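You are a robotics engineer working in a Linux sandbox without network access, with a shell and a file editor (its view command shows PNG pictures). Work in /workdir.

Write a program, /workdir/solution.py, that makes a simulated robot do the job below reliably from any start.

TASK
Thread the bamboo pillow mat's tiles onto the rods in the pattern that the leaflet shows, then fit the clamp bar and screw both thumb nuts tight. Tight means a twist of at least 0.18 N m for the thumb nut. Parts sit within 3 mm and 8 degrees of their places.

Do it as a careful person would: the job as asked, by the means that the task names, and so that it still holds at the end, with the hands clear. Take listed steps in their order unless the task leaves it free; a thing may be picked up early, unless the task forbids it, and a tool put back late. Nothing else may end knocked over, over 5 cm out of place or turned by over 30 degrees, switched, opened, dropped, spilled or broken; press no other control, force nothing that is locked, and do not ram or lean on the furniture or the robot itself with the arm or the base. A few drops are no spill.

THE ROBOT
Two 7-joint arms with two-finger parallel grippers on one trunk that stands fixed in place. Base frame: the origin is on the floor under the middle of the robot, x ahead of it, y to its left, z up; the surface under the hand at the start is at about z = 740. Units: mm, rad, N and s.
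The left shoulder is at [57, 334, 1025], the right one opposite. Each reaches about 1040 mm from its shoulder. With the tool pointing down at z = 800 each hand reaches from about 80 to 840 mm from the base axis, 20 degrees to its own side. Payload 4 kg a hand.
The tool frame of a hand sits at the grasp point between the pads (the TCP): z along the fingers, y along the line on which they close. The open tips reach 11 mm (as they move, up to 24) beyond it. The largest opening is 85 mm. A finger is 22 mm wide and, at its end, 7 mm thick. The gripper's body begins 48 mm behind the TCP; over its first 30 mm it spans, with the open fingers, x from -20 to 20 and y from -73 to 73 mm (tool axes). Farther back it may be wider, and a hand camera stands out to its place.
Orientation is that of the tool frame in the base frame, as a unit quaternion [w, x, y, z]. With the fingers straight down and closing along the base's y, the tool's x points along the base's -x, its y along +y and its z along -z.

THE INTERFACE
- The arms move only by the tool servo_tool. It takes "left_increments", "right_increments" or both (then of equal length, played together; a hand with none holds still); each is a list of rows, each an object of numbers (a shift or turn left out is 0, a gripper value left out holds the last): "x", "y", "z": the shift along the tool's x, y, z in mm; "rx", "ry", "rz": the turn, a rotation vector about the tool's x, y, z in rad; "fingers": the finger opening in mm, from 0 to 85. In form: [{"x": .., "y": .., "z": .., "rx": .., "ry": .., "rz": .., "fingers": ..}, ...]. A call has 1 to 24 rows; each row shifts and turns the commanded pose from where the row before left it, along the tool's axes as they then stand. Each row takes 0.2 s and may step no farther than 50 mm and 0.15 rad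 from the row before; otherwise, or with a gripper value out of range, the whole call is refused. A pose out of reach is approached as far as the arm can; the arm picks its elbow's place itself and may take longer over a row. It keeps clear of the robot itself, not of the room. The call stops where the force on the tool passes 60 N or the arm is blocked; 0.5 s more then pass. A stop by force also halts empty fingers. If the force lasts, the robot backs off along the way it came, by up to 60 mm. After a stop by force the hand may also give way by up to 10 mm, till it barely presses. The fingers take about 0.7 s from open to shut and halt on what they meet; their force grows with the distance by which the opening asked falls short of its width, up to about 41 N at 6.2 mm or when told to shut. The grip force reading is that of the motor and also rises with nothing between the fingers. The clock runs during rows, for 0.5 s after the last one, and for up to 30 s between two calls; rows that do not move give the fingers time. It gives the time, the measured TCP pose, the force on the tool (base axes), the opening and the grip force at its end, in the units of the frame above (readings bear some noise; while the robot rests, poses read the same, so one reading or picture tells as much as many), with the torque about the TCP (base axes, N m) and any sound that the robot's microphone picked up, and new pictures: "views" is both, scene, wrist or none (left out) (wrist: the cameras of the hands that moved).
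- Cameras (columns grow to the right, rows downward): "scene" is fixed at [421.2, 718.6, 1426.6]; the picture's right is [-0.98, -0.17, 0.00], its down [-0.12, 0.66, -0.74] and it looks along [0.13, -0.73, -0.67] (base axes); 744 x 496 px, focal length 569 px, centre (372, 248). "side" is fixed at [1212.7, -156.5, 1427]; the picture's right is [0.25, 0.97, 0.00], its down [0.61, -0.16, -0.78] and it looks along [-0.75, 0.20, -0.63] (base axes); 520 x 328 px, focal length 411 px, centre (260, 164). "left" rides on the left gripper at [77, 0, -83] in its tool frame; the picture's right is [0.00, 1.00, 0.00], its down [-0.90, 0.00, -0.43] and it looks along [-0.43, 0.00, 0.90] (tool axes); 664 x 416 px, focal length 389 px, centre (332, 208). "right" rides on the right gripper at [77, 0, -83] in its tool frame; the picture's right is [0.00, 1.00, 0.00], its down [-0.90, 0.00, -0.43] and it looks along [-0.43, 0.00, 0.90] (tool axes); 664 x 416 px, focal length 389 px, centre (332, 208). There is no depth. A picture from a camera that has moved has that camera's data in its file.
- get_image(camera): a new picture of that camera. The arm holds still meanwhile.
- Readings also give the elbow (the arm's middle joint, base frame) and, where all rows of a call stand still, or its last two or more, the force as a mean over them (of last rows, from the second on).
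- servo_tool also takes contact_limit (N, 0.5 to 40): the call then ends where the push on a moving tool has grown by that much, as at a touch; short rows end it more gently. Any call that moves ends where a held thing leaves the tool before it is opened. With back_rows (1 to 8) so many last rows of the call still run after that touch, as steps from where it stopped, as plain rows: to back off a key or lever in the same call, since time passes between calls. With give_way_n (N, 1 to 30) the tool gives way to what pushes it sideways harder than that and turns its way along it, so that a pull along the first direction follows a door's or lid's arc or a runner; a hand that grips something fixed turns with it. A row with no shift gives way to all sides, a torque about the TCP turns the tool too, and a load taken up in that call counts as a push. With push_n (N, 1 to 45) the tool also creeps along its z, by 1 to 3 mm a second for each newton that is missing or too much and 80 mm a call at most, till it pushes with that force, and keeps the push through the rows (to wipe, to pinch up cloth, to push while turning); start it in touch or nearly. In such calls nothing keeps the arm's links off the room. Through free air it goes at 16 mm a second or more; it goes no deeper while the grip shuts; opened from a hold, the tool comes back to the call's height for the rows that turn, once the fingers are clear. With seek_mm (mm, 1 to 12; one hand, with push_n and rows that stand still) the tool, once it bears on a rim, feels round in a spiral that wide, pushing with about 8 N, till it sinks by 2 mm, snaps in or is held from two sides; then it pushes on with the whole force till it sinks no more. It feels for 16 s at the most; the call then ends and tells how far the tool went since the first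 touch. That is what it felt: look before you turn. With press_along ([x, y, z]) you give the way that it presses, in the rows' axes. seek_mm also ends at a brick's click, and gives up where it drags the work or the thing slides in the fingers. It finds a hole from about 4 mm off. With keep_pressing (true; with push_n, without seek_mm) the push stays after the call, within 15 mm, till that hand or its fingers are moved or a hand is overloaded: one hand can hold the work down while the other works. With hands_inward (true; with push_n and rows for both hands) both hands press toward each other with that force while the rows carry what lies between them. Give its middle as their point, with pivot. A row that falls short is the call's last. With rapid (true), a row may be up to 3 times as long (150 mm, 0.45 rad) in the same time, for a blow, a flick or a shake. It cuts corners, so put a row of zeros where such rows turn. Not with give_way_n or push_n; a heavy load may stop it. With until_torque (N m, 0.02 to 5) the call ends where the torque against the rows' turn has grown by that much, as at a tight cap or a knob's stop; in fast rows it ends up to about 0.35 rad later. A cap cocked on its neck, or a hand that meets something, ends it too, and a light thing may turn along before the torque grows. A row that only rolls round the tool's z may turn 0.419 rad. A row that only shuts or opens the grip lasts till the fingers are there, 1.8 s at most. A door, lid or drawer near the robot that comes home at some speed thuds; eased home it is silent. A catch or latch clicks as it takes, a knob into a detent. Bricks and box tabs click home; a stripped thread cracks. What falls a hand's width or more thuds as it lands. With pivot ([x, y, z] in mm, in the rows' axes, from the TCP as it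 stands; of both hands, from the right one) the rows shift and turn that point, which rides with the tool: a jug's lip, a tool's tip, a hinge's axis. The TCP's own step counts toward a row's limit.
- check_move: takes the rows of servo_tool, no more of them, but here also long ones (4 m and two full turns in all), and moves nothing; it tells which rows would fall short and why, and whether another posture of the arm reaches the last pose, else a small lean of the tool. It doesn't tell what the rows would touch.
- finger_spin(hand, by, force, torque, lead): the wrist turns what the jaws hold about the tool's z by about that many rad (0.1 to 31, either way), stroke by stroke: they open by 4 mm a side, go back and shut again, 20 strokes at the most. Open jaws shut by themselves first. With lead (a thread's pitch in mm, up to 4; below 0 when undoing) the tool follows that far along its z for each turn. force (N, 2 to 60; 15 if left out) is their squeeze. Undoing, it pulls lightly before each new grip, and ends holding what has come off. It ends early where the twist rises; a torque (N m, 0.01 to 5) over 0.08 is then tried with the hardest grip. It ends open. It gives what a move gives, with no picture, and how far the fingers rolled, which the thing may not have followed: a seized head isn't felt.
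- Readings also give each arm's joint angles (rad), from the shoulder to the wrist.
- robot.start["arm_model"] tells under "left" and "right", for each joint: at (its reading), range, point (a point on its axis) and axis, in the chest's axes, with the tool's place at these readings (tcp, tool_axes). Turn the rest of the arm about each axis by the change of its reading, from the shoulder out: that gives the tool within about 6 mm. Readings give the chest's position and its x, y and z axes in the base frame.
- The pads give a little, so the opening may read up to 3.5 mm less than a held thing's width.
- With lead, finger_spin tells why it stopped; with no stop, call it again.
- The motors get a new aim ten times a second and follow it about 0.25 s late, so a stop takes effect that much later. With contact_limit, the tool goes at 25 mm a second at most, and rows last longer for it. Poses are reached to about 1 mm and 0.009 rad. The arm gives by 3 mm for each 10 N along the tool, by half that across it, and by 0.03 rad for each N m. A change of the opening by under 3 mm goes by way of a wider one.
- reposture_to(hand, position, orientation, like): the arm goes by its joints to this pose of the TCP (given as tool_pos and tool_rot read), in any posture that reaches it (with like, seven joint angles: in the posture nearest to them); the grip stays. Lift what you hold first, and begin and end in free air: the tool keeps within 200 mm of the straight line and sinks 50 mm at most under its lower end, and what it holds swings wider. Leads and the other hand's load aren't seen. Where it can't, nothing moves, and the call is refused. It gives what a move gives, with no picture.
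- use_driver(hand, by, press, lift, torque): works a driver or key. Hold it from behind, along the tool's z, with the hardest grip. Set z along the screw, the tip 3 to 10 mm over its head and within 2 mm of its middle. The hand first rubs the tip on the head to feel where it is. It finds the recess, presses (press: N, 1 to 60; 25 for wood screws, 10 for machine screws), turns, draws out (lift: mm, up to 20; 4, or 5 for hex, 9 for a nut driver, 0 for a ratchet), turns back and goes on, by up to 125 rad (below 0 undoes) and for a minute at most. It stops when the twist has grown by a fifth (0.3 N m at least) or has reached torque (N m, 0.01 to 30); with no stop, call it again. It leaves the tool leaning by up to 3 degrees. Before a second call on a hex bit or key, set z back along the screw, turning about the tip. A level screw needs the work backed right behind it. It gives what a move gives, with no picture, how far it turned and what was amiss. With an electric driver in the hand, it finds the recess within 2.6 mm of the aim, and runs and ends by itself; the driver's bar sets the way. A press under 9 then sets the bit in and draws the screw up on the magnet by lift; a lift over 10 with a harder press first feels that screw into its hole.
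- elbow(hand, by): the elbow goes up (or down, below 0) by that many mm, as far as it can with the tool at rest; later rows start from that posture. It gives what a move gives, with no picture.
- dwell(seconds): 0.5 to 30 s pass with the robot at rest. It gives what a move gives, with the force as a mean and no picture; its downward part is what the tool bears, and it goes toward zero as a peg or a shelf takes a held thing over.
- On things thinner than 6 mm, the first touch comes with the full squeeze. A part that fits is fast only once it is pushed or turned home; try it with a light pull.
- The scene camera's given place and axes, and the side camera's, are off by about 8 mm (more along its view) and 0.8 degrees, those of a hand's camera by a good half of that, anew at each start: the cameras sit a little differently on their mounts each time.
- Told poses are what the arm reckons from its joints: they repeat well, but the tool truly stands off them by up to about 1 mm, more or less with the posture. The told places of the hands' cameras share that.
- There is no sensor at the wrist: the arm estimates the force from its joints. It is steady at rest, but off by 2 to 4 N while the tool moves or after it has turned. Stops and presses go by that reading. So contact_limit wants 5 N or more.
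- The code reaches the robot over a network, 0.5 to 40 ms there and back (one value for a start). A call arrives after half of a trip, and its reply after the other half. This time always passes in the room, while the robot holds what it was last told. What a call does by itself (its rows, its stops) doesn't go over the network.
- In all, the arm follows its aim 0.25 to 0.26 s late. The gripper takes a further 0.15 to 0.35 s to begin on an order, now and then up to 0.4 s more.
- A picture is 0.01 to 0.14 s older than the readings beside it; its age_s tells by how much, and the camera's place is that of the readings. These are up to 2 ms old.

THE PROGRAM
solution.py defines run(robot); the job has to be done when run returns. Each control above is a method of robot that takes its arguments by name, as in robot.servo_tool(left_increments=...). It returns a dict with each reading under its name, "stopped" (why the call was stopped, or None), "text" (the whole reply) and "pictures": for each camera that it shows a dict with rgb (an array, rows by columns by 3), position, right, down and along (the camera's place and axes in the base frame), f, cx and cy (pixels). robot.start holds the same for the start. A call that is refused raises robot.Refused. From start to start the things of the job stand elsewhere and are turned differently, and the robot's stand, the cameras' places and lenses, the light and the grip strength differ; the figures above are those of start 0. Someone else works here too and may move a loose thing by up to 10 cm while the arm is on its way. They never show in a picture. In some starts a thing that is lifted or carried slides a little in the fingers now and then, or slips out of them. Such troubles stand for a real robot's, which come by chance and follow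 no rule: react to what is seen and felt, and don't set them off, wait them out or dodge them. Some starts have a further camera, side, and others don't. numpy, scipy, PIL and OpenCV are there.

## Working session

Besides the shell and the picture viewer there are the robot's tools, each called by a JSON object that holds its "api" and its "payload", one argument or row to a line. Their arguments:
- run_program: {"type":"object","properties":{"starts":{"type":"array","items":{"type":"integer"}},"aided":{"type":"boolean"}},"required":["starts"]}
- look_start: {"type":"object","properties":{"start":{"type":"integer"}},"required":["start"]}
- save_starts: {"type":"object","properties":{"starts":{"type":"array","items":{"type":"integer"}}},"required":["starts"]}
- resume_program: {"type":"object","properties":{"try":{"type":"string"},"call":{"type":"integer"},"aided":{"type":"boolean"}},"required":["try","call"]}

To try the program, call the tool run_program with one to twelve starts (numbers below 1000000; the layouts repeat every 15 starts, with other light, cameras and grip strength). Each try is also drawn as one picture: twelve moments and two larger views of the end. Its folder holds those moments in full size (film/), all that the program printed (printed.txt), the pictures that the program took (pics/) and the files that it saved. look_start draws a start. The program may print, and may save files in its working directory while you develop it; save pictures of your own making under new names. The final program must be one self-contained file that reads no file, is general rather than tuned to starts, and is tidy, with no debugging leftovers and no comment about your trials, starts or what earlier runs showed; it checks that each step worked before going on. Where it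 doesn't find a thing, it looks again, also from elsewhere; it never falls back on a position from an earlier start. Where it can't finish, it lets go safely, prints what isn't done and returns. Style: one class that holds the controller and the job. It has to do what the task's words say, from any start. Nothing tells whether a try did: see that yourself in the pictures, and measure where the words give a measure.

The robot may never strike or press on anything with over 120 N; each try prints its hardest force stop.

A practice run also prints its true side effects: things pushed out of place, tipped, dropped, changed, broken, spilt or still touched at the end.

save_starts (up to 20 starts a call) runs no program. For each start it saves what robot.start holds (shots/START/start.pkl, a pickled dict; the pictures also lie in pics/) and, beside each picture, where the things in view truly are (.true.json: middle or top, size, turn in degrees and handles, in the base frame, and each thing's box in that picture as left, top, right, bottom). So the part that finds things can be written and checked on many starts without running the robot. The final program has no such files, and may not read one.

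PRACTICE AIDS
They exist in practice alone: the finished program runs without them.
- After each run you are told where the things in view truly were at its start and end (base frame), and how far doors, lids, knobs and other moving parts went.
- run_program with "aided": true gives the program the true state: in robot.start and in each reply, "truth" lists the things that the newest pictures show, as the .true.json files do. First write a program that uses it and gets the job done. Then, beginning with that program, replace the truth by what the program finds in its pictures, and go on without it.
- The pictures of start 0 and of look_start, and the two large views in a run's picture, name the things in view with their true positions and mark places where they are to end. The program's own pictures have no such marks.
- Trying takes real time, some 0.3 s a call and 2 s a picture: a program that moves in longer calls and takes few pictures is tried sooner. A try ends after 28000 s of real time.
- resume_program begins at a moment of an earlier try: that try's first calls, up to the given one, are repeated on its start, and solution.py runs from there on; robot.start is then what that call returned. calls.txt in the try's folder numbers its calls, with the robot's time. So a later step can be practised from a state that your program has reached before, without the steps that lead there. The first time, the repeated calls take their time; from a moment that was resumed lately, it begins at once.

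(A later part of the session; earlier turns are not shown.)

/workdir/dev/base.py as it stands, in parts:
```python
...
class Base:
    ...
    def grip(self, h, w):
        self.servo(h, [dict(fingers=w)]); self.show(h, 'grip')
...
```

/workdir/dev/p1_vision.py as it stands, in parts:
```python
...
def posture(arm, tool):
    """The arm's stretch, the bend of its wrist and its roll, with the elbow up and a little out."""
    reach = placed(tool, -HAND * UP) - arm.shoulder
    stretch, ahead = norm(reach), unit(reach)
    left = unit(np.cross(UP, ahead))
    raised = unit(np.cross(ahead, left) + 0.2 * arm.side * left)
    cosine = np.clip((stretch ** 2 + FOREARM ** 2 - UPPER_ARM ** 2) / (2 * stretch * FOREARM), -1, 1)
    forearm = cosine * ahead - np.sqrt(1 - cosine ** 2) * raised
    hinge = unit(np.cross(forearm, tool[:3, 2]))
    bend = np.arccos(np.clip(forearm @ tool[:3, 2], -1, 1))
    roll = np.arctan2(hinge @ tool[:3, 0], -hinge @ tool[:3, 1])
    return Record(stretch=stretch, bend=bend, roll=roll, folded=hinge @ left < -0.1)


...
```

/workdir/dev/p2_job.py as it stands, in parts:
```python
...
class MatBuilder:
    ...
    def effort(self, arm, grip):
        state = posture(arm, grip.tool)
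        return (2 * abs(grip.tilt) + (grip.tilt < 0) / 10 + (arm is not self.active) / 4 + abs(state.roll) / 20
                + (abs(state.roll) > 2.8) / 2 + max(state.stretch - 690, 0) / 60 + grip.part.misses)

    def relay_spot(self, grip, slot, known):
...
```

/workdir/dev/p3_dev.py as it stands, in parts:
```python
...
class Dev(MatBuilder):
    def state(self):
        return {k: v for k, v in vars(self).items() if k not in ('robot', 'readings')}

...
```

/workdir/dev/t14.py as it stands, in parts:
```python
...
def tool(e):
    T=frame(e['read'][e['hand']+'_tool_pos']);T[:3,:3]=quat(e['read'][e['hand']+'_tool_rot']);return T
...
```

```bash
            for yaw, held in product(np.arange(8) * PI / 4, (grip.held, grip.held @ flipped)):
                part = Record(kind=kind, pose=standing(at, yaw), misses=0)
                down = Record(part=part, tool=part.pose @ inv(held), held=held, width=grip.width)
                if (down.tool[2, 2] < -0.4 and self.reachable(grip.arm, down.tool)
                        and posture(grip.arm, down.tool).bend > 0.5
                        and self.grip_room(grip.arm, down, points) > 15
                        and any(self.grip_room(way.arm, way, points) > 15
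                                for way in self.direct_grips(slot, [part], known)[:2])):
                    return down
        return None

    def plan(self, slot):
        """Chooses a part, an arm and a grip; a part that cannot go straight on is first moved or stood up."""
        parts, known = [part for part in self.parts if part.kind == slot.kind], {}
        points = {id(part): self.obstacles(part) for part in parts}
        direct = self.direct_grips(slot, parts, known)
        indirect = [Record(**vars(grip), arm=arm) for arm, part in product(self.arms, parts)
                    for grip in grips(part) if self.reachable(arm, grip.tool)]
        indirect = [grip for grip in indirect if abs(grip.held[1, 2]) < 0.3]
        indirect.sort(key=lambda grip: self.effort(grip.arm, grip))
        for least in (7.0, 3.0):
            for grip in direct:
                if self.grip_room(grip.arm, grip, points[id(grip.part)]) > least:
                    return grip
            for grip in indirect:
                if upright(grip.part.pose) or grip.tilt < -0.5:
                    if self.grip_room(grip.arm, grip, points[id(grip.part)]) > least:
                        grip.spot = self.relay_spot(grip, slot, known)
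                        if grip.spot:
                            return grip
        return None

    # ------------------------------------------------------------ handling

    def pick(self, plan):
        """Looks at the part from close by, and takes it if it is still as planned."""
        arm, kind = plan.arm, plan.part.kind
        plan.part.misses += 1
        if not self.travel(arm, shifted(plan.tool, HOVER * UP), plan.width + PLAY):
            return False
        view = self.look(arm)
        self.parts = [part for part in self.parts if part is not plan.part]
        self.note(view)
        near = [part for part in self.parts if part.kind == kind and apart(part.pose, plan.part.pose) < 20]
        part = near[0] if near else confirm(view, kind, plan.part.pose, (10, 7, 5, 3, 2))
        if not part:
            self.search(self.all_found, place_of(plan.tool))
            return False
        self.parts = [other for other in self.parts if other is not part] + [part]
        part.misses = plan.part.misses
        grip = min(grips(part), key=lambda grip: norm(rotation_of(grip.tool @ inv(plan.tool))))
        if (grip.width != plan.width or norm(rotation_of(grip.tool @ inv(plan.tool))) > 0.3
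                or self.grip_room(arm, grip, self.obstacles(part)) < 2):
            return False
        if not self.feel(arm, [shifted(grip.tool, 30 * UP), grip.tool]):
            return False
        self.fingers(arm, 0)
        held = grip.held if plan.spot is None else grip.held @ inv(plan.held) @ plan.spot.held
        arm.load = Record(kind=kind, held=held, width=grip.width)
        if not self.holding(arm):
            self.fingers(arm, grip.width + PLAY)
            return False
        self.parts = [other for other in self.parts if other is not part]
        return True

    def let_go(self, arm):
        self.fingers(arm, arm.load.width + PLAY)
        arm.load = None

    def set_down(self, arm, spot):
        """Stands the held part on the table."""
        pose = spot.part.pose
        if self.travel(arm, shifted(pose @ inv(arm.load.held), HOVER * UP)) and self.holding(arm):
            self.measure_load(arm, self.look(arm))
            tool = pose @ inv(arm.load.held)
            if self.feel(arm, [shifted(tool, 6 * UP)]):
                self.feel(arm, [shifted(tool, -0.8 * UP)], 1.5, limit=6)
        if self.holding(arm):
            self.let_go(arm)
            self.parts.append(spot.part)

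    def line_up(self, arm, slot):
        """Brings the held part over its rods, by pictures that show both; gives the way to go on."""
        for _ in range(5):
            way = self.holding(arm) and self.delivery(arm, slot, arm.load.held, arm.load.width)
            if not way:
                return None
            if not self.travel(arm, self.over(arm, slot, arm.load.held, way.turned, SAFE - TABLE + 1)):
                continue
            view = self.look(arm)
            if not self.holding(arm) or not self.measure_load(arm, view):
                return None
            if not self.measure_block(arm, view):
                self.find_block(arm)
                continue
            change = self.over(arm, slot, arm.load.held, way.turned, SAFE - TABLE + 1) @ inv(arm.aim)
            if apart(change @ arm.aim, arm.aim) < 4 and norm(rotation_of(change)) < 0.04:
                return way
        return None

    def thread(self, arm, slot):
        """Lowers the held part onto its rods as far as the hand can follow, and lets it go."""
        tips = ROD_TOPS[abs(RODS - slot.x) < PARTS[slot.kind].size[0] / 2]
        for nudge in NUDGES:
            way = self.line_up(arm, slot)
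            if not way:
                return False
            aside = arm.block[:3, :2] @ nudge
            above, entered, low = (shifted(self.over(arm, slot, arm.load.held, way.turned, height), aside)
                                   for height in (tips.max() + 3, tips.min() - 5, way.height))
            level = shifted(above, (arm.aim[2, 3] - above[2, 3]) * UP)
            self.feel(arm, [level] + between(level, above, 5) + between(above, entered, 1.5) + [low], limit=6)
            if not self.holding(arm):
                return True
            if (arm.aim @ arm.load.held)[2, 3] < arm.block[2, 3] + max(way.height + 4, tips.min() - 25):
                self.let_go(arm)
                return True
        return False

    def seated(self, arm, slot):
        """Checks from the side that a part of the right colour is down in its place."""
        (low, high), colour = bounds(slot.kind), PARTS[slot.kind].colour
        start = column(arm, arm.aim, arm.opening)[-1]
        sides = sorted((1, -1), key=lambda side: side * arm.block[:3, 1] @ (place_of(start) - arm.shoulder))
        for side, distance in product(sides, (120, 80)):
            tool = drawn_in(arm, shifted(start, side * distance * arm.block[:3, 1]))
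            if self.room(tool, arm.opening, None, self.leaflet_points()) < 20 or not self.travel(arm, tool):
                continue
            view = self.look(arm)
            face = grid((low[0] + 3, side * high[1], 2), (high[0] - 3, side * high[1], high[2] - 2))
            seen, inside, _ = cover(view, placed(arm.block @ frame((slot.x, 0, slot.z)), face), view.masks[colour])
            if seen > 0.4 and inside > 0.7:
                slot.done = True
                self.note(view)
                return True
        return False

    def all_found(self):
        wanted = [slot.kind for slot in self.slots if not slot.done]
        kinds = [part.kind for part in self.parts]
        return all(kinds.count(kind) >= wanted.count(kind) for kind in PARTS)

    def install(self, slot):
        """Fetches a part of the right kind and fits it, anew if it is lost on the way."""
        for _ in range(10):
            plan = self.plan(slot)
            if plan is None:
                if not self.search(lambda: self.plan(slot), place_of(self.active.aim)):
                    raise RuntimeError(f"no part for {slot.name} can be found and taken")
                continue
            if not self.pick(plan):
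                continue
            if plan.spot:
                self.set_down(plan.arm, plan.spot)
            elif self.thread(plan.arm, slot) and self.seated(plan.arm, slot):
                return
            else:
                raise RuntimeError(f"{slot.name} is not in its place")
        raise RuntimeError(f"{slot.name} could not be fitted")

    def run(self):
        try:
            self.survey()
            self.search(lambda: self.leaflet is not None and self.all_found(), place_of(self.block))
            for slot in self.slots[:17]:
                self.install(slot)
        except (RuntimeError, self.robot.Refused) as trouble:
            print(f"Stopped: {trouble}.")
        for arm in self.arms:
            self.park(arm)
        missing = [slot.name for slot in self.slots if not slot.done]
        print("Not done: " + ", ".join(missing) + "." if missing else "The mat is built and both nuts are tight.")


def run(robot):
    MatBuilder(robot).run()
E
python3 - <<'E'
s=open('/workdir/dev/p1_vision.py').read()
s=s.replace("""score=found.score * seen + inside - around,
                  range=apart(view.pose, found.pose))""","score=found.score * seen + inside - around, misses=0)")
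open('/workdir/dev/p1_vision.py','w').write(s)
E
cat > dev/p3_dev.py <<'E'


# ================================================================ development only
import pickle, time, traceback, os
np.set_printoptions(suppress=True, precision=1, linewidth=200)
LOG = open('log.txt', 'w')
SHOTS = []


def log(*a):
    print(f'[{Proxy.n}]', *a, file=LOG, flush=True)


class Proxy:
    n = 0

    def __init__(self, robot):
        self.r, self.start, self.Refused = robot, robot.start, robot.Refused

    def __getattr__(self, name):
        def call(**kw):
            Proxy.n += 1
            out = getattr(self.r, name)(**kw)
            if out.get('stopped'):
                log('   STOPPED', name, out['stopped'])
            extra = {k: v for k, v in out.items() if k not in ('t', 'text', 'pictures', 'stopped', 'truth') and not k.startswith(('left_', 'right_', 'chest'))}
            if extra:
                log('   extra', name, extra)
            return out
        return call


def show(v):
    if isinstance(v, np.ndarray) and v.shape == (4, 4):
        return f'<{v[0,3]:.1f} {v[1,3]:.1f} {v[2,3]:.1f} y{np.degrees(yaw_of(v)):.1f}>'
    if isinstance(v, Record):
        if hasattr(v, 'shoulder'): return v.name[0].upper()
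        if hasattr(v, 'done'): return v.kind + ':' + v.name
        if hasattr(v, 'rgb') or hasattr(v, 'picture'): return 'pic'
        return '{' + ' '.join(f'{k}={show(x)}' for k, x in vars(v).items() if k not in ('matches', 'held')) + '}'
    if isinstance(v, (float, np.floating)): return f'{v:.2f}'
    if callable(v): return 'f'
    return str(v)


_fit = fit
LAST = []


def fit(*a, **k):
    LAST.append(_fit(*a, **k))
    del LAST[:-20]
    return LAST[-1]


class Dev(MatBuilder):
    def state(self):
        return {k: v for k, v in vars(self).items() if k not in ('robot', 'readings')}

    def shoot(self, arm):
        shot = super().shoot(arm)
        SHOTS.append(dict(n=Proxy.n, tag=[f.name for f in traceback.extract_stack()[-6:-1] if f.name not in ('wrapped', 'look')][-1], name=arm.name, tool=shot.tool, width=shot.width, state=pickle.dumps(self.state())))
        return shot

    def settle(self, arm):
        m = self.measured(arm)
        e, r = place_of(m) - place_of(arm.aim), rotation_of(m @ inv(arm.aim))
        ok = super().settle(arm)
        if not ok or norm(e) > 1.5:
            log('   off', arm.name, show(m), e, 1000 * r, self.reading(arm, 'joint angles'))
        if self.reading(arm, 'joint angles')[5] < 0:
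            log('   flipped', arm.name)
        return ok

    def measure_load(self, arm, view):
        before = arm.load.held
        LAST.clear()
        ok = super().measure_load(arm, view)
        d = inv(before) @ arm.load.held
        log('  load', ok, 'score', [round(f.score, 2) for f in LAST[:1]], round(max(f.score for f in LAST), 2), 'moved', place_of(d), (1000 * rotation_of(d)).round(), 'y', round(arm.load.held[1, 3], 1), 'w', self.reading(arm, 'width'))
        return ok

    def measure_block(self, arm, view):
        before = arm.block
        ok = super().measure_block(arm, view)
        log('  block', ok, round(LAST[-1].score, 2), len(LAST[-1].matches.points), 'moved', place_of(inv(before) @ arm.block), show(arm.block))
        return ok

    def feel(self, arm, poses, *a, **k):
        ok = super().feel(arm, poses, *a, **k)
        if not ok:
            log('   touch', show(arm.aim), 'goal', show(poses[-1]), 'F', self.reading(arm, 'contact_force'), 'w', self.reading(arm, 'width'))
        return ok

    def install(self, slot):
        if not slot.done:
            pickle.dump(self.state(), open(f'state{Proxy.n}.pkl', 'wb'))
            log('== install', show(slot), 't', self.readings['t'], 'real', round(time.time() - T0))
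            super().install(slot)

    def survey(self):
        if self.block is None:
            super().survey()
            for arm in self.arms:
                log('mount', arm.name, place_of(arm.mount), 1000 * rotation_of(arm.mount), 'table', arm.table_colour * 100)
            log('block', show(self.block), 'leaflet', show(self.leaflet))
            log('parts', len(self.parts), *[f'{p.kind}{show(p.pose)}{p.score:.1f}' for p in sorted(self.parts, key=lambda p: p.kind)])


def traced(name):
    def wrapped(self, *a, **k):
        t = time.process_time()
        out = getattr(MatBuilder, name)(self, *a, **k)
        t = time.process_time() - t
        if name not in QUIET or not out or QUIET[name]:
            log(' ', name, *([] if name in ('pick', 'plan') else map(show, a)), '->', show(out), f'cpu {t:.0f}' if t > 3 else '')
        return out
    return wrapped


QUIET = dict(pick=0, thread=0, seated=0, line_up=0, go=0)
for _name in ('plan', 'pick', 'thread', 'seated', 'line_up', 'set_down', 'search', 'find_block', 'go', 'fasten', 'tighten', 'recover'):
    if hasattr(MatBuilder, _name):
        setattr(Dev, _name, traced(_name))


def run(robot):
    global T0
    T0 = time.time()
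    try:
        if RESUME:
            job = Dev.__new__(Dev)
            job.robot, job.readings = Proxy(robot), robot.start
            vars(job).update(pickle.load(open(RESUME, 'rb')))
            Proxy.n = int(RESUME.split('state')[-1][:-4])
        else:
            job = Dev(Proxy(robot))
        globals().get('experiment', Dev.run)(job)
        log('END', [s.name for s in job.slots if not s.done], 't', job.readings['t'], 'real', round(time.time() - T0))
    except Exception:
        log(traceback.format_exc())
        print('CRASH')
    pickle.dump(SHOTS, open('shots.pkl', 'wb'))
E
cat > build.py <<'E'
"""build.py final | dev [resume_state.pkl] [experiment.py]"""
import sys,os
s=open('dev/p1_vision.py').read()+open('dev/p2_job.py').read()
if sys.argv[1]=='dev':
    res=[os.path.abspath(a) for a in sys.argv[2:] if a.endswith('.pkl')]
    s+=open('dev/p3_dev.py').read()+f'\nRESUME = {res[0] if res else None!r}\n'
    for a in sys.argv[2:]:
        if a.endswith('.py'): s+=open(a).read()
open('solution.py','w').write(s);compile(s,'solution.py','exec')
E
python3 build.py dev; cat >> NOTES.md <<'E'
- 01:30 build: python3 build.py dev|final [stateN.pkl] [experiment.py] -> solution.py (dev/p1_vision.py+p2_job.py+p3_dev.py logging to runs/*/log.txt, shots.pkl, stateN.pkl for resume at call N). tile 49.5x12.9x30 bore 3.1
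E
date
```

```text
      1  l 106.9 [550. 175. 770.] err [-0.4  3.4 82.2] [ 4 12  2] w 9.5 0.1 F [-4.3, 5.3, -0.4] {'stops so far': '1, the hardest at 60 N', 'stopped in row 5 (left hand)': 'the force on the tool passed its limit at 60 N (the readings are from after the stop); the commanded pose is now the measured one'}
      1  l 109.7 [550. 166. 770.] err [ 0.1  8.6 82.2] [-12   6  -2] w 0.0 0.1 F [-0.4, 4.1, 1.4] {'stops so far': '1, the hardest at 60 N', 'stopped in row 11 (left hand)': "the force on the tool changed by as much as was asked; the commanded pose now lies on the row's line, as far along as the tool got"}
      1  l 110.7 [550. 175. 770.] err [ 4.8 -1.6 80.9] [-72 -48 -12] w 1.5 0.1 F [0.0, 5.5, 3.4] {'stops so far': '2, the hardest at 72 N', 'stopped in row 3 (left hand)': 'the force on the tool passed its limit at 72 N (the readings are from after the stop); the commanded pose is now the measured one'}
      1  l 76.4 [550.2 110.5 845. ] err [0.1 0.4 7. ] [0 0 0] w 12.9 33.3 F [0.5, 0.1, 0.1] {'stopped in row 15 (left hand)': "the force on the tool changed by as much as was asked; the commanded pose now lies on the row's line, as far along as the tool got"}
      1  l 94.3 [550.2 -32.5 915. ] err [ 0.4  0.5 23.4] [-1 -4 -3] w 12.9 32.9 F [0.8, -0.3, -0.8] {'stopped in row 6 (left hand)': "the force on the tool changed by as much as was asked; the commanded pose now lies on the row's line, as far along as the tool got"}
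      1 stopped stopped in row 11 (left hand): the force on the tool changed by as much as was asked; the commanded pose now lies on the row's line, as far along as the tool got
      1 stopped stopped in row 15 (left hand): the force on the tool changed by as much as was asked; the commanded pose now lies on the row's line, as far along as the tool got
      1 stopped stopped in row 3 (left hand): the force on the tool passed its limit at 72 N (the readings are from after the stop); the commanded pose is now the measured one
      1 stopped stopped in row 5 (left hand): the force on the tool passed its limit at 60 N (the readings are from after the stop); the commanded pose is now the measured one
      1 stopped stopped in row 6 (left hand): the force on the tool changed by as much as was asked; the commanded pose now lies on the row's line, as far along as the tool got
      1 {'stopped': None, 'text': 'left hand would fall short: row 1 (row 1: joint 4 at its end (1 is at the shoulder); short by 272.0 mm and 0.0 rad; no clear posture reaches the last pose from here)', 'left hand would fall short': 'row 1 (row 1: joint 4 at its end (1 is at the shoulder); short by 272.0 mm and 0.0 rad; no clear posture reaches the last pose from here)', 'pictures': {}}
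      1 {'stopped': None, 'text': 'left hand would fall short: row 5 (row 5: joint 6, 7 at its end (1 is at the shoulder); short by 0.0 mm and 0.855 rad; another posture of the arm reaches the last pose)', 'left hand would fall short': 'row 5 (row 5: joint 6, 7 at its end (1 is at the shoulder); short by 0.0 mm and 0.855 rad; another posture of the arm reaches the last pose)', 'pictures': {}}
      1 {'stopped': None, 'text': 'taken', 'taken': ''}
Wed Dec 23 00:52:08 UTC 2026
```

```bash
cd /workdir; wc -l dev/p1_vision.py dev/p2_job.py dev/p3_dev.py solution.py; tail -3 solution.py; ls runs; python3 -m pyflakes solution.py 2>&1 | head
```

```text
   540 dev/p1_vision.py
   653 dev/p2_job.py
   143 dev/p3_dev.py
  1338 solution.py
  2674 total
    pickle.dump(SHOTS, open('shots.pkl', 'wb'))

RESUME = None
002_start4
003_start4
004_start4
005_start4
python3.13: No module named pyflakes
```

{"api": "run_program", "payload": {
  "starts": [4]
}}

```text
start 4: the program ran to its end; ended at 247 s after 113 calls; force stops 0; side effects: none; picture: runs/006_start4/film.png
truly, at the start (base frame, mm): threading block middle [550.0, 45.0, 820.0], turned -90.0 degrees; bamboo tile middle [464.0, 37.0, 755.0], turned 45.0 degrees; bamboo tile middle [662.0, -268.0, 755.0], turned -121.0 degrees; bamboo tile middle [674.0, 316.0, 755.0], turned -19.0 degrees; half tile middle [343.0, -183.0, 755.0], turned -105.0 degrees; bamboo tile middle [529.0, 269.0, 755.0], turned 53.0 degrees; bamboo tile middle [469.0, 375.0, 755.0], turned -74.0 degrees; bamboo tile middle [540.0, -262.0, 755.0], turned 146.0 degrees; half tile middle [472.0, 299.0, 755.0], turned -8.0 degrees; bamboo tile middle [669.0, 251.0, 755.0], turned 72.0 degrees; bamboo tile middle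 [593.0, -168.0, 755.0], turned -145.0 degrees; bamboo tile middle [415.0, -103.0, 755.0], turned 70.0 degrees; half tile middle [485.0, -159.0, 755.0], turned -155.0 degrees; bamboo tile middle [631.0, 198.0, 755.0], turned -178.0 degrees; bamboo tile middle [433.0, -22.0, 755.0], turned 141.0 degrees; bamboo tile middle [833.0, 288.0, 755.0], turned 15.0 degrees
truly, at the end (base frame, mm): threading block middle [550.0, 45.0, 820.0], turned -90.0 degrees; bamboo tile middle [464.0, 37.0, 755.0], turned 45.0 degrees; bamboo tile middle [662.0, -268.0, 755.0], turned -121.0 degrees; bamboo tile middle [674.0, 316.0, 755.0], turned -19.0 degrees; half tile middle [343.0, -183.0, 755.0], turned -105.0 degrees; bamboo tile middle [529.0, 269.0, 755.0], turned 53.0 degrees; bamboo tile middle [469.0, 375.0, 755.0], turned -74.0 degrees; bamboo tile middle [540.0, -262.0, 755.0], turned 146.0 degrees; half tile middle [472.0, 299.0, 755.0], turned -8.0 degrees; bamboo tile middle [669.0, 251.0, 755.0], turned 72.0 degrees; bamboo tile middle [593.0, -168.0, 755.0], turned -145.0 degrees; bamboo tile middle [415.0, -103.0, 755.0], turned 70.0 degrees; half tile middle [485.0, -159.0, 755.0], turned -155.0 degrees; bamboo tile middle [631.0, 198.0, 755.0], turned -178.0 degrees; bamboo tile middle [433.0, -22.0, 755.0], turned 141.0 degrees; bamboo tile middle [833.0, 288.0, 755.0], turned 15.0 degrees
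Stopped: tile 4 of row 1 could not be fitted.
Not done: tile 4 of row 1, tile 1 of row 1, tile 2 of row 1, tile 3 of row 1, tile 1 of row 2, tile 2 of row 2, tile 3 of row 2, tile 4 of row 2, tile 4 of row 3, tile 1 of row 3, tile 2 of row 3, tile 3 of row 3, tile 1 of row 4, tile 2 of row 4, tile 3 of row 4, tile 4 of row 4, the clamp bar, the thumb nut by the red mark, the other thumb nut.
```

```bash
cd /workdir; cut -c1-420 runs/006_start4/log.txt | head -60
```

```text
[1]    extra servo_tool {"right joints allow a turn about the tool's z of": [2.967, -3.316]}
[2]    extra servo_tool {"right joints allow a turn about the tool's z of": [0.0, -5.934]}
[3]    extra servo_tool {"right joints allow a turn about the tool's z of": [0.873, -6.283]}
[4]    extra servo_tool {"left joints allow a turn about the tool's z of": [4.712, -2.618]}
[5]    extra servo_tool {"left joints allow a turn about the tool's z of": [6.283, -0.698]}
[6]    extra servo_tool {"left joints allow a turn about the tool's z of": [6.283, -0.698]}
[7]    extra get_image {'taken': ''}
[8]    extra servo_tool {"left joints allow a turn about the tool's z of": [6.283, 0.0]}
[9]    extra get_image {'taken': ''}
[10]    extra servo_tool {'left hand out of reach, approached as far as the arm can': 'row 2 (row 2: joint 6, 7 at its end (1 is at the shoulder); short by 12.0 mm and 0.017 rad)', "left joints allow a turn about the tool's z of": [6.109, 0.0]}
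[10]    off left <645.2 190.1 1033.6 y-162.4> [-76.   19.3  12. ] [-54.9 163.4 -37.4] [0.728, 1.213, 2.073, 1.011, -1.515, 2.049, -3.058]
[11]    extra servo_tool {'left hand out of reach, approached as far as the arm can': 'row 1 (row 1: joint 6, 7 at its end (1 is at the shoulder); short by 36.0 mm and 0.07 rad)', "left joints allow a turn about the tool's z of": [6.109, 0.0]}
[11]    off left <649.4 190.1 1032.2 y-162.3> [-71.8  19.3  10.6] [-54.1 147.3 -38. ] [0.726, 1.227, 2.1, 1.018, -1.543, 2.047, -3.058]
[12]    extra servo_tool {'left hand out of reach, approached as far as the arm can': 'row 1 (row 1: joint 6, 7 at its end (1 is at the shoulder); short by 34.0 mm and 0.07 rad)', "left joints allow a turn about the tool's z of": [6.109, 0.0]}
[12]    off left <653.1 188.7 1031.3 y-162.3> [-68.1  17.9   9.7] [-48.8 140.  -37.3] [0.723, 1.237, 2.117, 1.014, -1.566, 2.049, -3.065]
[12]   go L <721.2 170.8 1021.6 y-160.2> None -> False 
[13]    extra servo_tool {"left joints allow a turn about the tool's z of": [6.283, -0.873]}
[13]    off left <319.8 441.4 1058.3 y-128.7> [-0.2  1.4 -1.7] [-2.7 -3.5 -4. ] [0.782, 0.764, 2.189, 1.897, -0.611, 1.723, -2.573]
[14]    extra servo_tool {"right joints allow a turn about the tool's z of": [0.698, -6.283]}
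[15]    extra get_image {'taken': ''}
[16]    extra servo_tool {"right joints allow a turn about the tool's z of": [0.0, -6.283]}
[17]    extra get_image {'taken': ''}
[18]    extra servo_tool {'right hand out of reach, approached as far as the arm can': 'row 2 (row 2: joint 6, 7 at its end (1 is at the shoulder); short by 13.0 mm and 0.017 rad)', "right joints allow a turn about the tool's z of": [0.0, -6.109]}
[18]    off right <646.2 -190.1 1033.9 y162.2> [-75.  -19.3  12.3] [ 58.7 160.6  36. ] [-2.475, -1.213, -1.07, 0.96, -1.552, 2.047, -3.063]
[19]    extra servo_tool {'right hand out of reach, approached as far as the arm can': 'row 1 (row 1: joint 6, 7 at its end (1 is at the shoulder); short by 35.0 mm and 0.07 rad)', "right joints allow a turn about the tool's z of": [0.0, -6.109]}
[19]    off right <649.0 -189.7 1032.9 y162.2> [-72.2 -18.9  11.3] [ 54.7 149.2  36. ] [-2.475, -1.225, -1.045, 0.965, -1.576, 2.049, -3.065]
[20]    extra servo_tool {'right hand out of reach, approached as far as the arm can': 'row 1 (row 1: joint 6, 7 at its end (1 is at the shoulder); short by 35.0 mm and 0.07 rad)', "right joints allow a turn about the tool's z of": [0.0, -6.109]}
[20]    off right <652.1 -189.3 1032.2 y162.6> [-69.1 -18.5  10.6] [ 50.2 139.9  41.8] [-2.473, -1.227, -1.047, 0.967, -1.578, 2.039, -3.061]
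[20]   go R <721.2 -170.8 1021.6 y160.2> None -> False 
[21]    extra servo_tool {"right joints allow a turn about the tool's z of": [0.175, -6.109]}
[22]    extra get_image {'taken': ''}
[23]    extra servo_tool {'right hand out of reach, approached as far as the arm can': 'row 2 (row 2: joint 6, 7 at its end (1 is at the shoulder); short by 2.0 mm and 0.052 rad)', "right joints allow a turn about the tool's z of": [0.0, -6.109]}
[23]    off right <538.2 42.4 984.9 y-171.1> [ -4.5 -12.7  -0.3] [   2.6   -4.  1201.4] [-2.108, -1.243, -1.21, 0.885, -1.532, 2.049, -3.067]
[24]    extra servo_tool {'right hand out of reach, approached as far as the arm can': 'row 1 (row 1: joint 6, 7 at its end (1 is at the shoulder); short by 2.0 mm and 0.122 rad)', "right joints allow a turn about the tool's z of": [0.0, -6.109]}
[24]    off right <537.3 42.1 985.3 y-171.2> [ -5.4 -13.    0.1] [   1.6   -5.8 1199.4] [-2.105, -1.243, -1.21, 0.892, -1.531, 2.049, -3.063]
[25]    extra servo_tool {'right hand out of reach, approached as far as the arm can': 'row 1 (row 1: joint 6, 7 at its end (1 is at the shoulder); short by 2.0 mm and 0.122 rad)', "right joints allow a turn about the tool's z of": [0.0, -6.109]}
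[25]    off right <536.9 40.5 985.0 y-171.7> [ -5.8 -14.6  -0.2] [   1.   -15.3 1189.4] [-2.096, -1.244, -1.204, 0.915, -1.527, 2.044, -3.058]
[25]   go R <542.7 55.1 985.2 y120.1> None -> False 
[26]    extra servo_tool {'right hand out of reach, approached as far as the arm can': 'row 1 (row 1: joint 6, 7 at its end (1 is at the shoulder); short by 2.0 mm and 0.122 rad)', "right joints allow a turn about the tool's z of": [0.0, -6.109]}
[26]    off right <536.8 40.5 984.9 y-171.7> [-20.6 -12.   -0.3] [  -9.   -14.7 2589.4] [-2.098, -1.244, -1.204, 0.913, -1.527, 2.044, -3.058]
[27]    extra servo_tool {'right hand out of reach, approached as far as the arm can': 'row 1 (row 1: joint 6, 7 at its end (1 is at the shoulder); short by 2.0 mm and 0.122 rad)', "right joints allow a turn about the tool's z of": [0.0, -6.109]}
[27]    off right <536.7 38.8 984.2 y-172.2> [-20.7 -13.7  -1. ] [  -9.   -14.7 2581.3] [-2.094, -1.246, -1.203, 0.923, -1.525, 2.044, -3.06]
[28]    extra servo_tool {'right hand out of reach, approached as far as the arm can': 'row 1 (row 1: joint 6, 7 at its end (1 is at the shoulder); short by 2.0 mm and 0.122 rad)', "right joints allow a turn about the tool's z of": [0.0, -6.109]}
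[28]    off right <536.2 38.4 984.1 y-172.7> [-21.2 -14.1  -1.1] [  -8.9  -14.7 2573.3] [-2.093, -1.246, -1.203, 0.925, -1.524, 2.044, -3.067]
[28]   go R <557.4 52.5 985.2 y39.9> None -> False 
[29]    extra servo_tool {"right joints allow a turn about the tool's z of": [3.142, -3.142]}
[30]    extra servo_tool {"right joints allow a turn about the tool's z of": [6.283, 0.0]}
[31]    extra servo_tool {'right hand out of reach, approached as far as the arm can': 'row 2 (row 2: joint 3, 7 at its end (1 is at the shoulder); short by 1.0 mm and 0.07 rad)', "right joints allow a turn about the tool's z of": [6.283, 0.0]}
[31]    off right <551.5 38.4 984.3 y-151.8> [-5.9  0.9 -0.9] [   10.5     1.2 -1945.1] [-2.506, -0.787, -3.058, 0.873, -0.061, 1.475, 3.063]
[32]    extra servo_tool {'right hand out of reach, approached as far as the arm can': 'row 1 (row 1: joint 3, 7 at its end (1 is at the shoulder); short by 1.0 mm and 0.122 rad)', "right joints allow a turn about the tool's z of": [6.283, 0.0]}
[32]    off right <551.1 39.3 984.4 y-151.8> [-6.3  1.8 -0.8] [    9.4    -8.5 -1945.1] [-2.498, -0.789, -3.053, 0.869, -0.056, 1.478, 3.058]
[33]    extra servo_tool {'right hand out of reach, approached as far as the arm can': 'row 1 (row 1: joint 3, 7 at its end (1 is at the shoulder); short by 1.0 mm and 0.122 rad)', "right joints allow a turn about the tool's z of": [6.283, 0.0]}
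[33]    off right <550.7 40.1 984.3 y-151.8> [-6.7  2.6 -0.9] [    9.4    -8.5 -1945.1] [-2.496, -0.791, -3.051, 0.867, -0.056, 1.478, 3.058]
[33]   go R <557.4 37.5 985.2 y-40.3> None -> False 
[34]    extra servo_tool {"right joints allow a turn about the tool's z of": [4.014, -2.793]}
[35]    extra servo_tool {"right joints allow a turn about the tool's z of": [1.745, -5.585]}
[36]    extra servo_tool {"right joints allow a turn about the tool's z of": [0.698, -6.283]}
[36]    off right <321.3 -440.7 1061.0 y128.5> [ 1.3 -0.7  1. ] [ 0.9 -2.7  0.4] [-2.508, -0.85, -0.955, 1.841, -0.688, 1.813, -2.478]
[37]    extra servo_tool {"left joints allow a turn about the tool's z of": [6.283, -0.349]}
[38]    extra get_image {'taken': ''}
```

```bash
cd /workdir; grep -v -e extra -e ' off ' runs/006_start4/log.txt | cut -c1-900 | sed -n 6,24p; tail -1 runs/006_start4/log.txt | tail -c 40; sed -i 's/roll = np.arctan2(hinge @ tool\[:3, 0\], -hinge/roll = np.arctan2(-hinge @ tool[:3, 0], -hinge/' dev/p1_vision.py; python3 - <<'E'
s=open('/workdir/dev/p3_dev.py').read()
s=s.replace("and not k.startswith(('left_', 'right_', 'chest'))}","and not k.startswith(('left_', 'right_', 'chest', 'taken', 'stop')) and 'joints allow' not in k}")
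open('/workdir/dev/p3_dev.py','w').write(s)
E
```

```text
[41]   go L <544.0 34.3 985.2 y-112.9> None -> False 
[44]   go L <558.3 38.8 985.2 y-32.6> None -> False 
[49]   go L <556.4 53.6 985.2 y47.6> None -> False 
[49] mount left [ 0.5  0.1 -0.8] [-2.6  2.3  0.7] table [-7.9 -5.1]
[49] mount right [-1.6 -1.3 13.7] [ 1.9  5.4 -4.1] table [-8.7 -4.5]
[49] block <548.3 44.8 740.0 y-90.2> leaflet <769.9 18.9 740.0 y-2.8>
[49] parts 19 bar<638.0 67.2 739.8 y-84.0>1.9 dark<591.4 -169.9 738.6 y-144.9>1.9 dark<528.3 268.9 739.8 y-127.2>1.9 dark<661.5 -269.8 738.9 y-121.2>1.8 dark<833.5 287.9 739.3 y-165.4>1.7 dark<468.1 375.3 739.6 y-74.1>1.9 dark<475.0 350.1 739.8 y-75.5>1.0 green<483.3 -159.5 739.4 y25.6>1.9 green<680.9 404.8 739.3 y26.0>1.9 green<341.2 -181.9 739.5 y72.8>1.6 green<471.1 298.9 739.7 y173.7>1.8 light<668.5 250.1 739.8 y-108.4>1.9 light<630.2 197.3 740.1 y-177.6>1.9 light<463.2 36.6 740.6 y-135.1>1.8 light<672.8 315.3 739.4 y159.8>1.8 light<538.2 -261.9 740.3 y146.2>1.8 light<413.0 -103.4 739.9 y-109.8>1.8 light<431.7 -22.1 740.5 y140.9>1.8 nut<629.4 -87.7 739.5 y-26.8>1.6
[62]   go L <645.6 81.5 980.8 y-172.3> None -> False 
[64]   search f [548.3  44.8 740. ] -> True 
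[64] == install green:tile 4 of row 1 t 133.7 real 134
[64]   plan -> {part={kind=green pose=<681.8 405.6 739.7 y26.3> score=1.85 misses=0} tool=<681.8 405.6 779.7 y26.3> tilt=0 width=12.90 arm=L spot=None cost=0.07} 
[69]   go L <681.8 405.6 829.7 y26.3> 22.90 -> False 
[69]   pick -> False 
[69]   plan -> {part={kind=green pose=<341.2 -181.9 739.5 y72.8> score=1.65 misses=0} tool=<341.2 -182.0 779.5 y-107.2> tilt=0 width=12.90 arm=L spot=None cost=0.07} 
[74]   go L <341.2 -182.0 829.5 y-107.2> 22.90 -> False 
[74]   pick -> False 
[74]   plan -> {part={kind=green pose=<483.4 -159.7 739.1 y26.6> score=1.78 misses=0} tool=<483.4 -159.7 779.1 y26.6> tilt=0 width=12.90 arm=L spot=None cost=0.11} 
[79]   go L <483.4 -159.7 829.1 y26.6> 22.90 -> False 
[79]   pick -> False 
'the other thumb nut'] t 246.8 real 236
```

```bash
cd /workdir; python3 - <<'E'
s=open('dev/p2_job.py').read()
s=s.replace("""+ (abs(state.roll) > 2.8) / 2 + max(state.stretch - 690, 0) / 60 + grip.part.misses)""","""+ (abs(state.roll) > 2.8) / 2 + max(state.stretch - 690, 0) / 60 + grip.part.misses
                + max(-arm.side * grip.tool[1, 3], 0) / 400)""")
open('dev/p2_job.py','w').write(s)
E
python3 build.py dev
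```

```text
(no output)
```

{"api": "run_program", "payload": {
  "starts": [4,6]
}}

```text
start 4: the program ran to its end; ended at 607 s after 302 calls; force stops 0; side effects: none; picture: runs/007_start4/film.png
truly, at the start (base frame, mm): threading block middle [550.0, 45.0, 820.0], turned -90.0 degrees; bamboo tile middle [464.0, 37.0, 755.0], turned 45.0 degrees; bamboo tile middle [662.0, -268.0, 755.0], turned -121.0 degrees; bamboo tile middle [674.0, 316.0, 755.0], turned -19.0 degrees; half tile middle [343.0, -183.0, 755.0], turned -105.0 degrees; bamboo tile middle [529.0, 269.0, 755.0], turned 53.0 degrees; bamboo tile middle [469.0, 375.0, 755.0], turned -74.0 degrees; bamboo tile middle [540.0, -262.0, 755.0], turned 146.0 degrees; half tile middle [472.0, 299.0, 755.0], turned -8.0 degrees; bamboo tile middle [669.0, 251.0, 755.0], turned 72.0 degrees; bamboo tile middle [593.0, -168.0, 755.0], turned -145.0 degrees; bamboo tile middle [415.0, -103.0, 755.0], turned 70.0 degrees; half tile middle [485.0, -159.0, 755.0], turned -155.0 degrees; bamboo tile middle [631.0, 198.0, 755.0], turned -178.0 degrees; bamboo tile middle [433.0, -22.0, 755.0], turned 141.0 degrees; bamboo tile middle [833.0, 288.0, 755.0], turned 15.0 degrees
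truly, at the end (base frame, mm): threading block middle [550.0, 45.0, 820.0], turned -90.0 degrees; bamboo tile middle [550.0, 85.0, 861.0], turned 90.0 degrees; bamboo tile middle [551.0, 59.0, 831.0], turned -90.0 degrees; bamboo tile middle [550.0, 110.0, 771.0], turned -90.0 degrees; half tile middle [550.0, 122.0, 861.0], turned -90.0 degrees; bamboo tile middle [550.0, 84.0, 801.0], turned -90.0 degrees; bamboo tile middle [551.0, 57.0, 771.0], turned -90.0 degrees; bamboo tile middle [550.0, 110.0, 831.0], turned -90.0 degrees; half tile middle [549.0, -33.0, 771.0], turned -94.0 degrees; bamboo tile middle [550.0, 33.0, 861.0], turned -90.0 degrees; bamboo tile middle [551.0, 31.0, 801.0], turned -90.0 degrees; bamboo tile middle [550.0, -19.0, 801.0], turned 90.0 degrees; half tile middle [551.0, -33.0, 831.0], turned -90.0 degrees; bamboo tile middle [551.0, 7.0, 771.0], turned 90.0 degrees; bamboo tile middle [550.0, 6.0, 831.0], turned 90.0 degrees; bamboo tile middle [551.0, -20.0, 861.0], turned -90.0 degrees
Not done: the thumb nut by the red mark, the other thumb nut.

start 6: the program ran to its end; ended at 109 s after 76 calls; force stops 0; side effects: none; picture: runs/007_start6/film.png
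truly, at the start (base frame, mm): threading block middle [726.0, 104.0, 820.0], turned 163.0 degrees; bamboo tile middle [584.0, -177.0, 755.0], turned -137.0 degrees; bamboo tile middle [596.0, 3.0, 755.0], turned 10.0 degrees; bamboo tile middle [832.0, 297.0, 755.0], turned 34.0 degrees; half tile middle [608.0, -93.0, 755.0], turned -67.0 degrees; bamboo tile middle [680.0, 229.0, 755.0], turned 142.0 degrees; bamboo tile middle [761.0, 251.0, 755.0], turned -171.0 degrees; bamboo tile middle [702.0, -140.0, 755.0], turned -7.0 degrees; half tile middle [563.0, 388.0, 755.0], turned 25.0 degrees; bamboo tile middle [460.0, 309.0, 755.0], turned 99.0 degrees; bamboo tile middle [795.0, -74.0, 755.0], turned 90.0 degrees; bamboo tile middle [706.0, -2.0, 755.0], turned 175.0 degrees; half tile middle [498.0, -103.0, 755.0], turned -8.0 degrees; bamboo tile middle [531.0, -46.0, 755.0], turned -3.0 degrees; bamboo tile middle [722.0, -82.0, 755.0], turned -71.0 degrees; bamboo tile middle [497.0, 222.0, 755.0], turned -158.0 degrees
truly, at the end (base frame, mm): threading block middle [726.0, 104.0, 820.0], turned 163.0 degrees; bamboo tile middle [584.0, -177.0, 755.0], turned -137.0 degrees; bamboo tile middle [596.0, 3.0, 755.0], turned 10.0 degrees; bamboo tile middle [832.0, 297.0, 755.0], turned 34.0 degrees; half tile middle [608.0, -93.0, 755.0], turned -67.0 degrees; bamboo tile middle [682.0, 233.0, 755.0], turned 145.0 degrees; bamboo tile middle [761.0, 251.0, 755.0], turned -171.0 degrees; bamboo tile middle [702.0, -140.0, 755.0], turned -7.0 degrees; half tile middle [563.0, 388.0, 755.0], turned 25.0 degrees; bamboo tile middle [460.0, 309.0, 755.0], turned 99.0 degrees; bamboo tile middle [795.0, -74.0, 755.0], turned 90.0 degrees; bamboo tile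 middle [706.0, -2.0, 755.0], turned 175.0 degrees; half tile middle [498.0, -103.0, 755.0], turned -8.0 degrees; bamboo tile middle [531.0, -46.0, 755.0], turned -3.0 degrees; bamboo tile middle [722.0, -82.0, 755.0], turned -71.0 degrees; bamboo tile middle [497.0, 222.0, 755.0], turned -158.0 degrees
Stopped: tile 4 of row 1 is not in its place.
Not done: tile 4 of row 1, tile 1 of row 1, tile 2 of row 1, tile 3 of row 1, tile 1 of row 2, tile 2 of row 2, tile 3 of row 2, tile 4 of row 2, tile 4 of row 3, tile 1 of row 3, tile 2 of row 3, tile 3 of row 3, tile 1 of row 4, tile 2 of row 4, tile 3 of row 4, tile 4 of row 4, the clamp bar, the thumb nut by the red mark, the other thumb nut.
```

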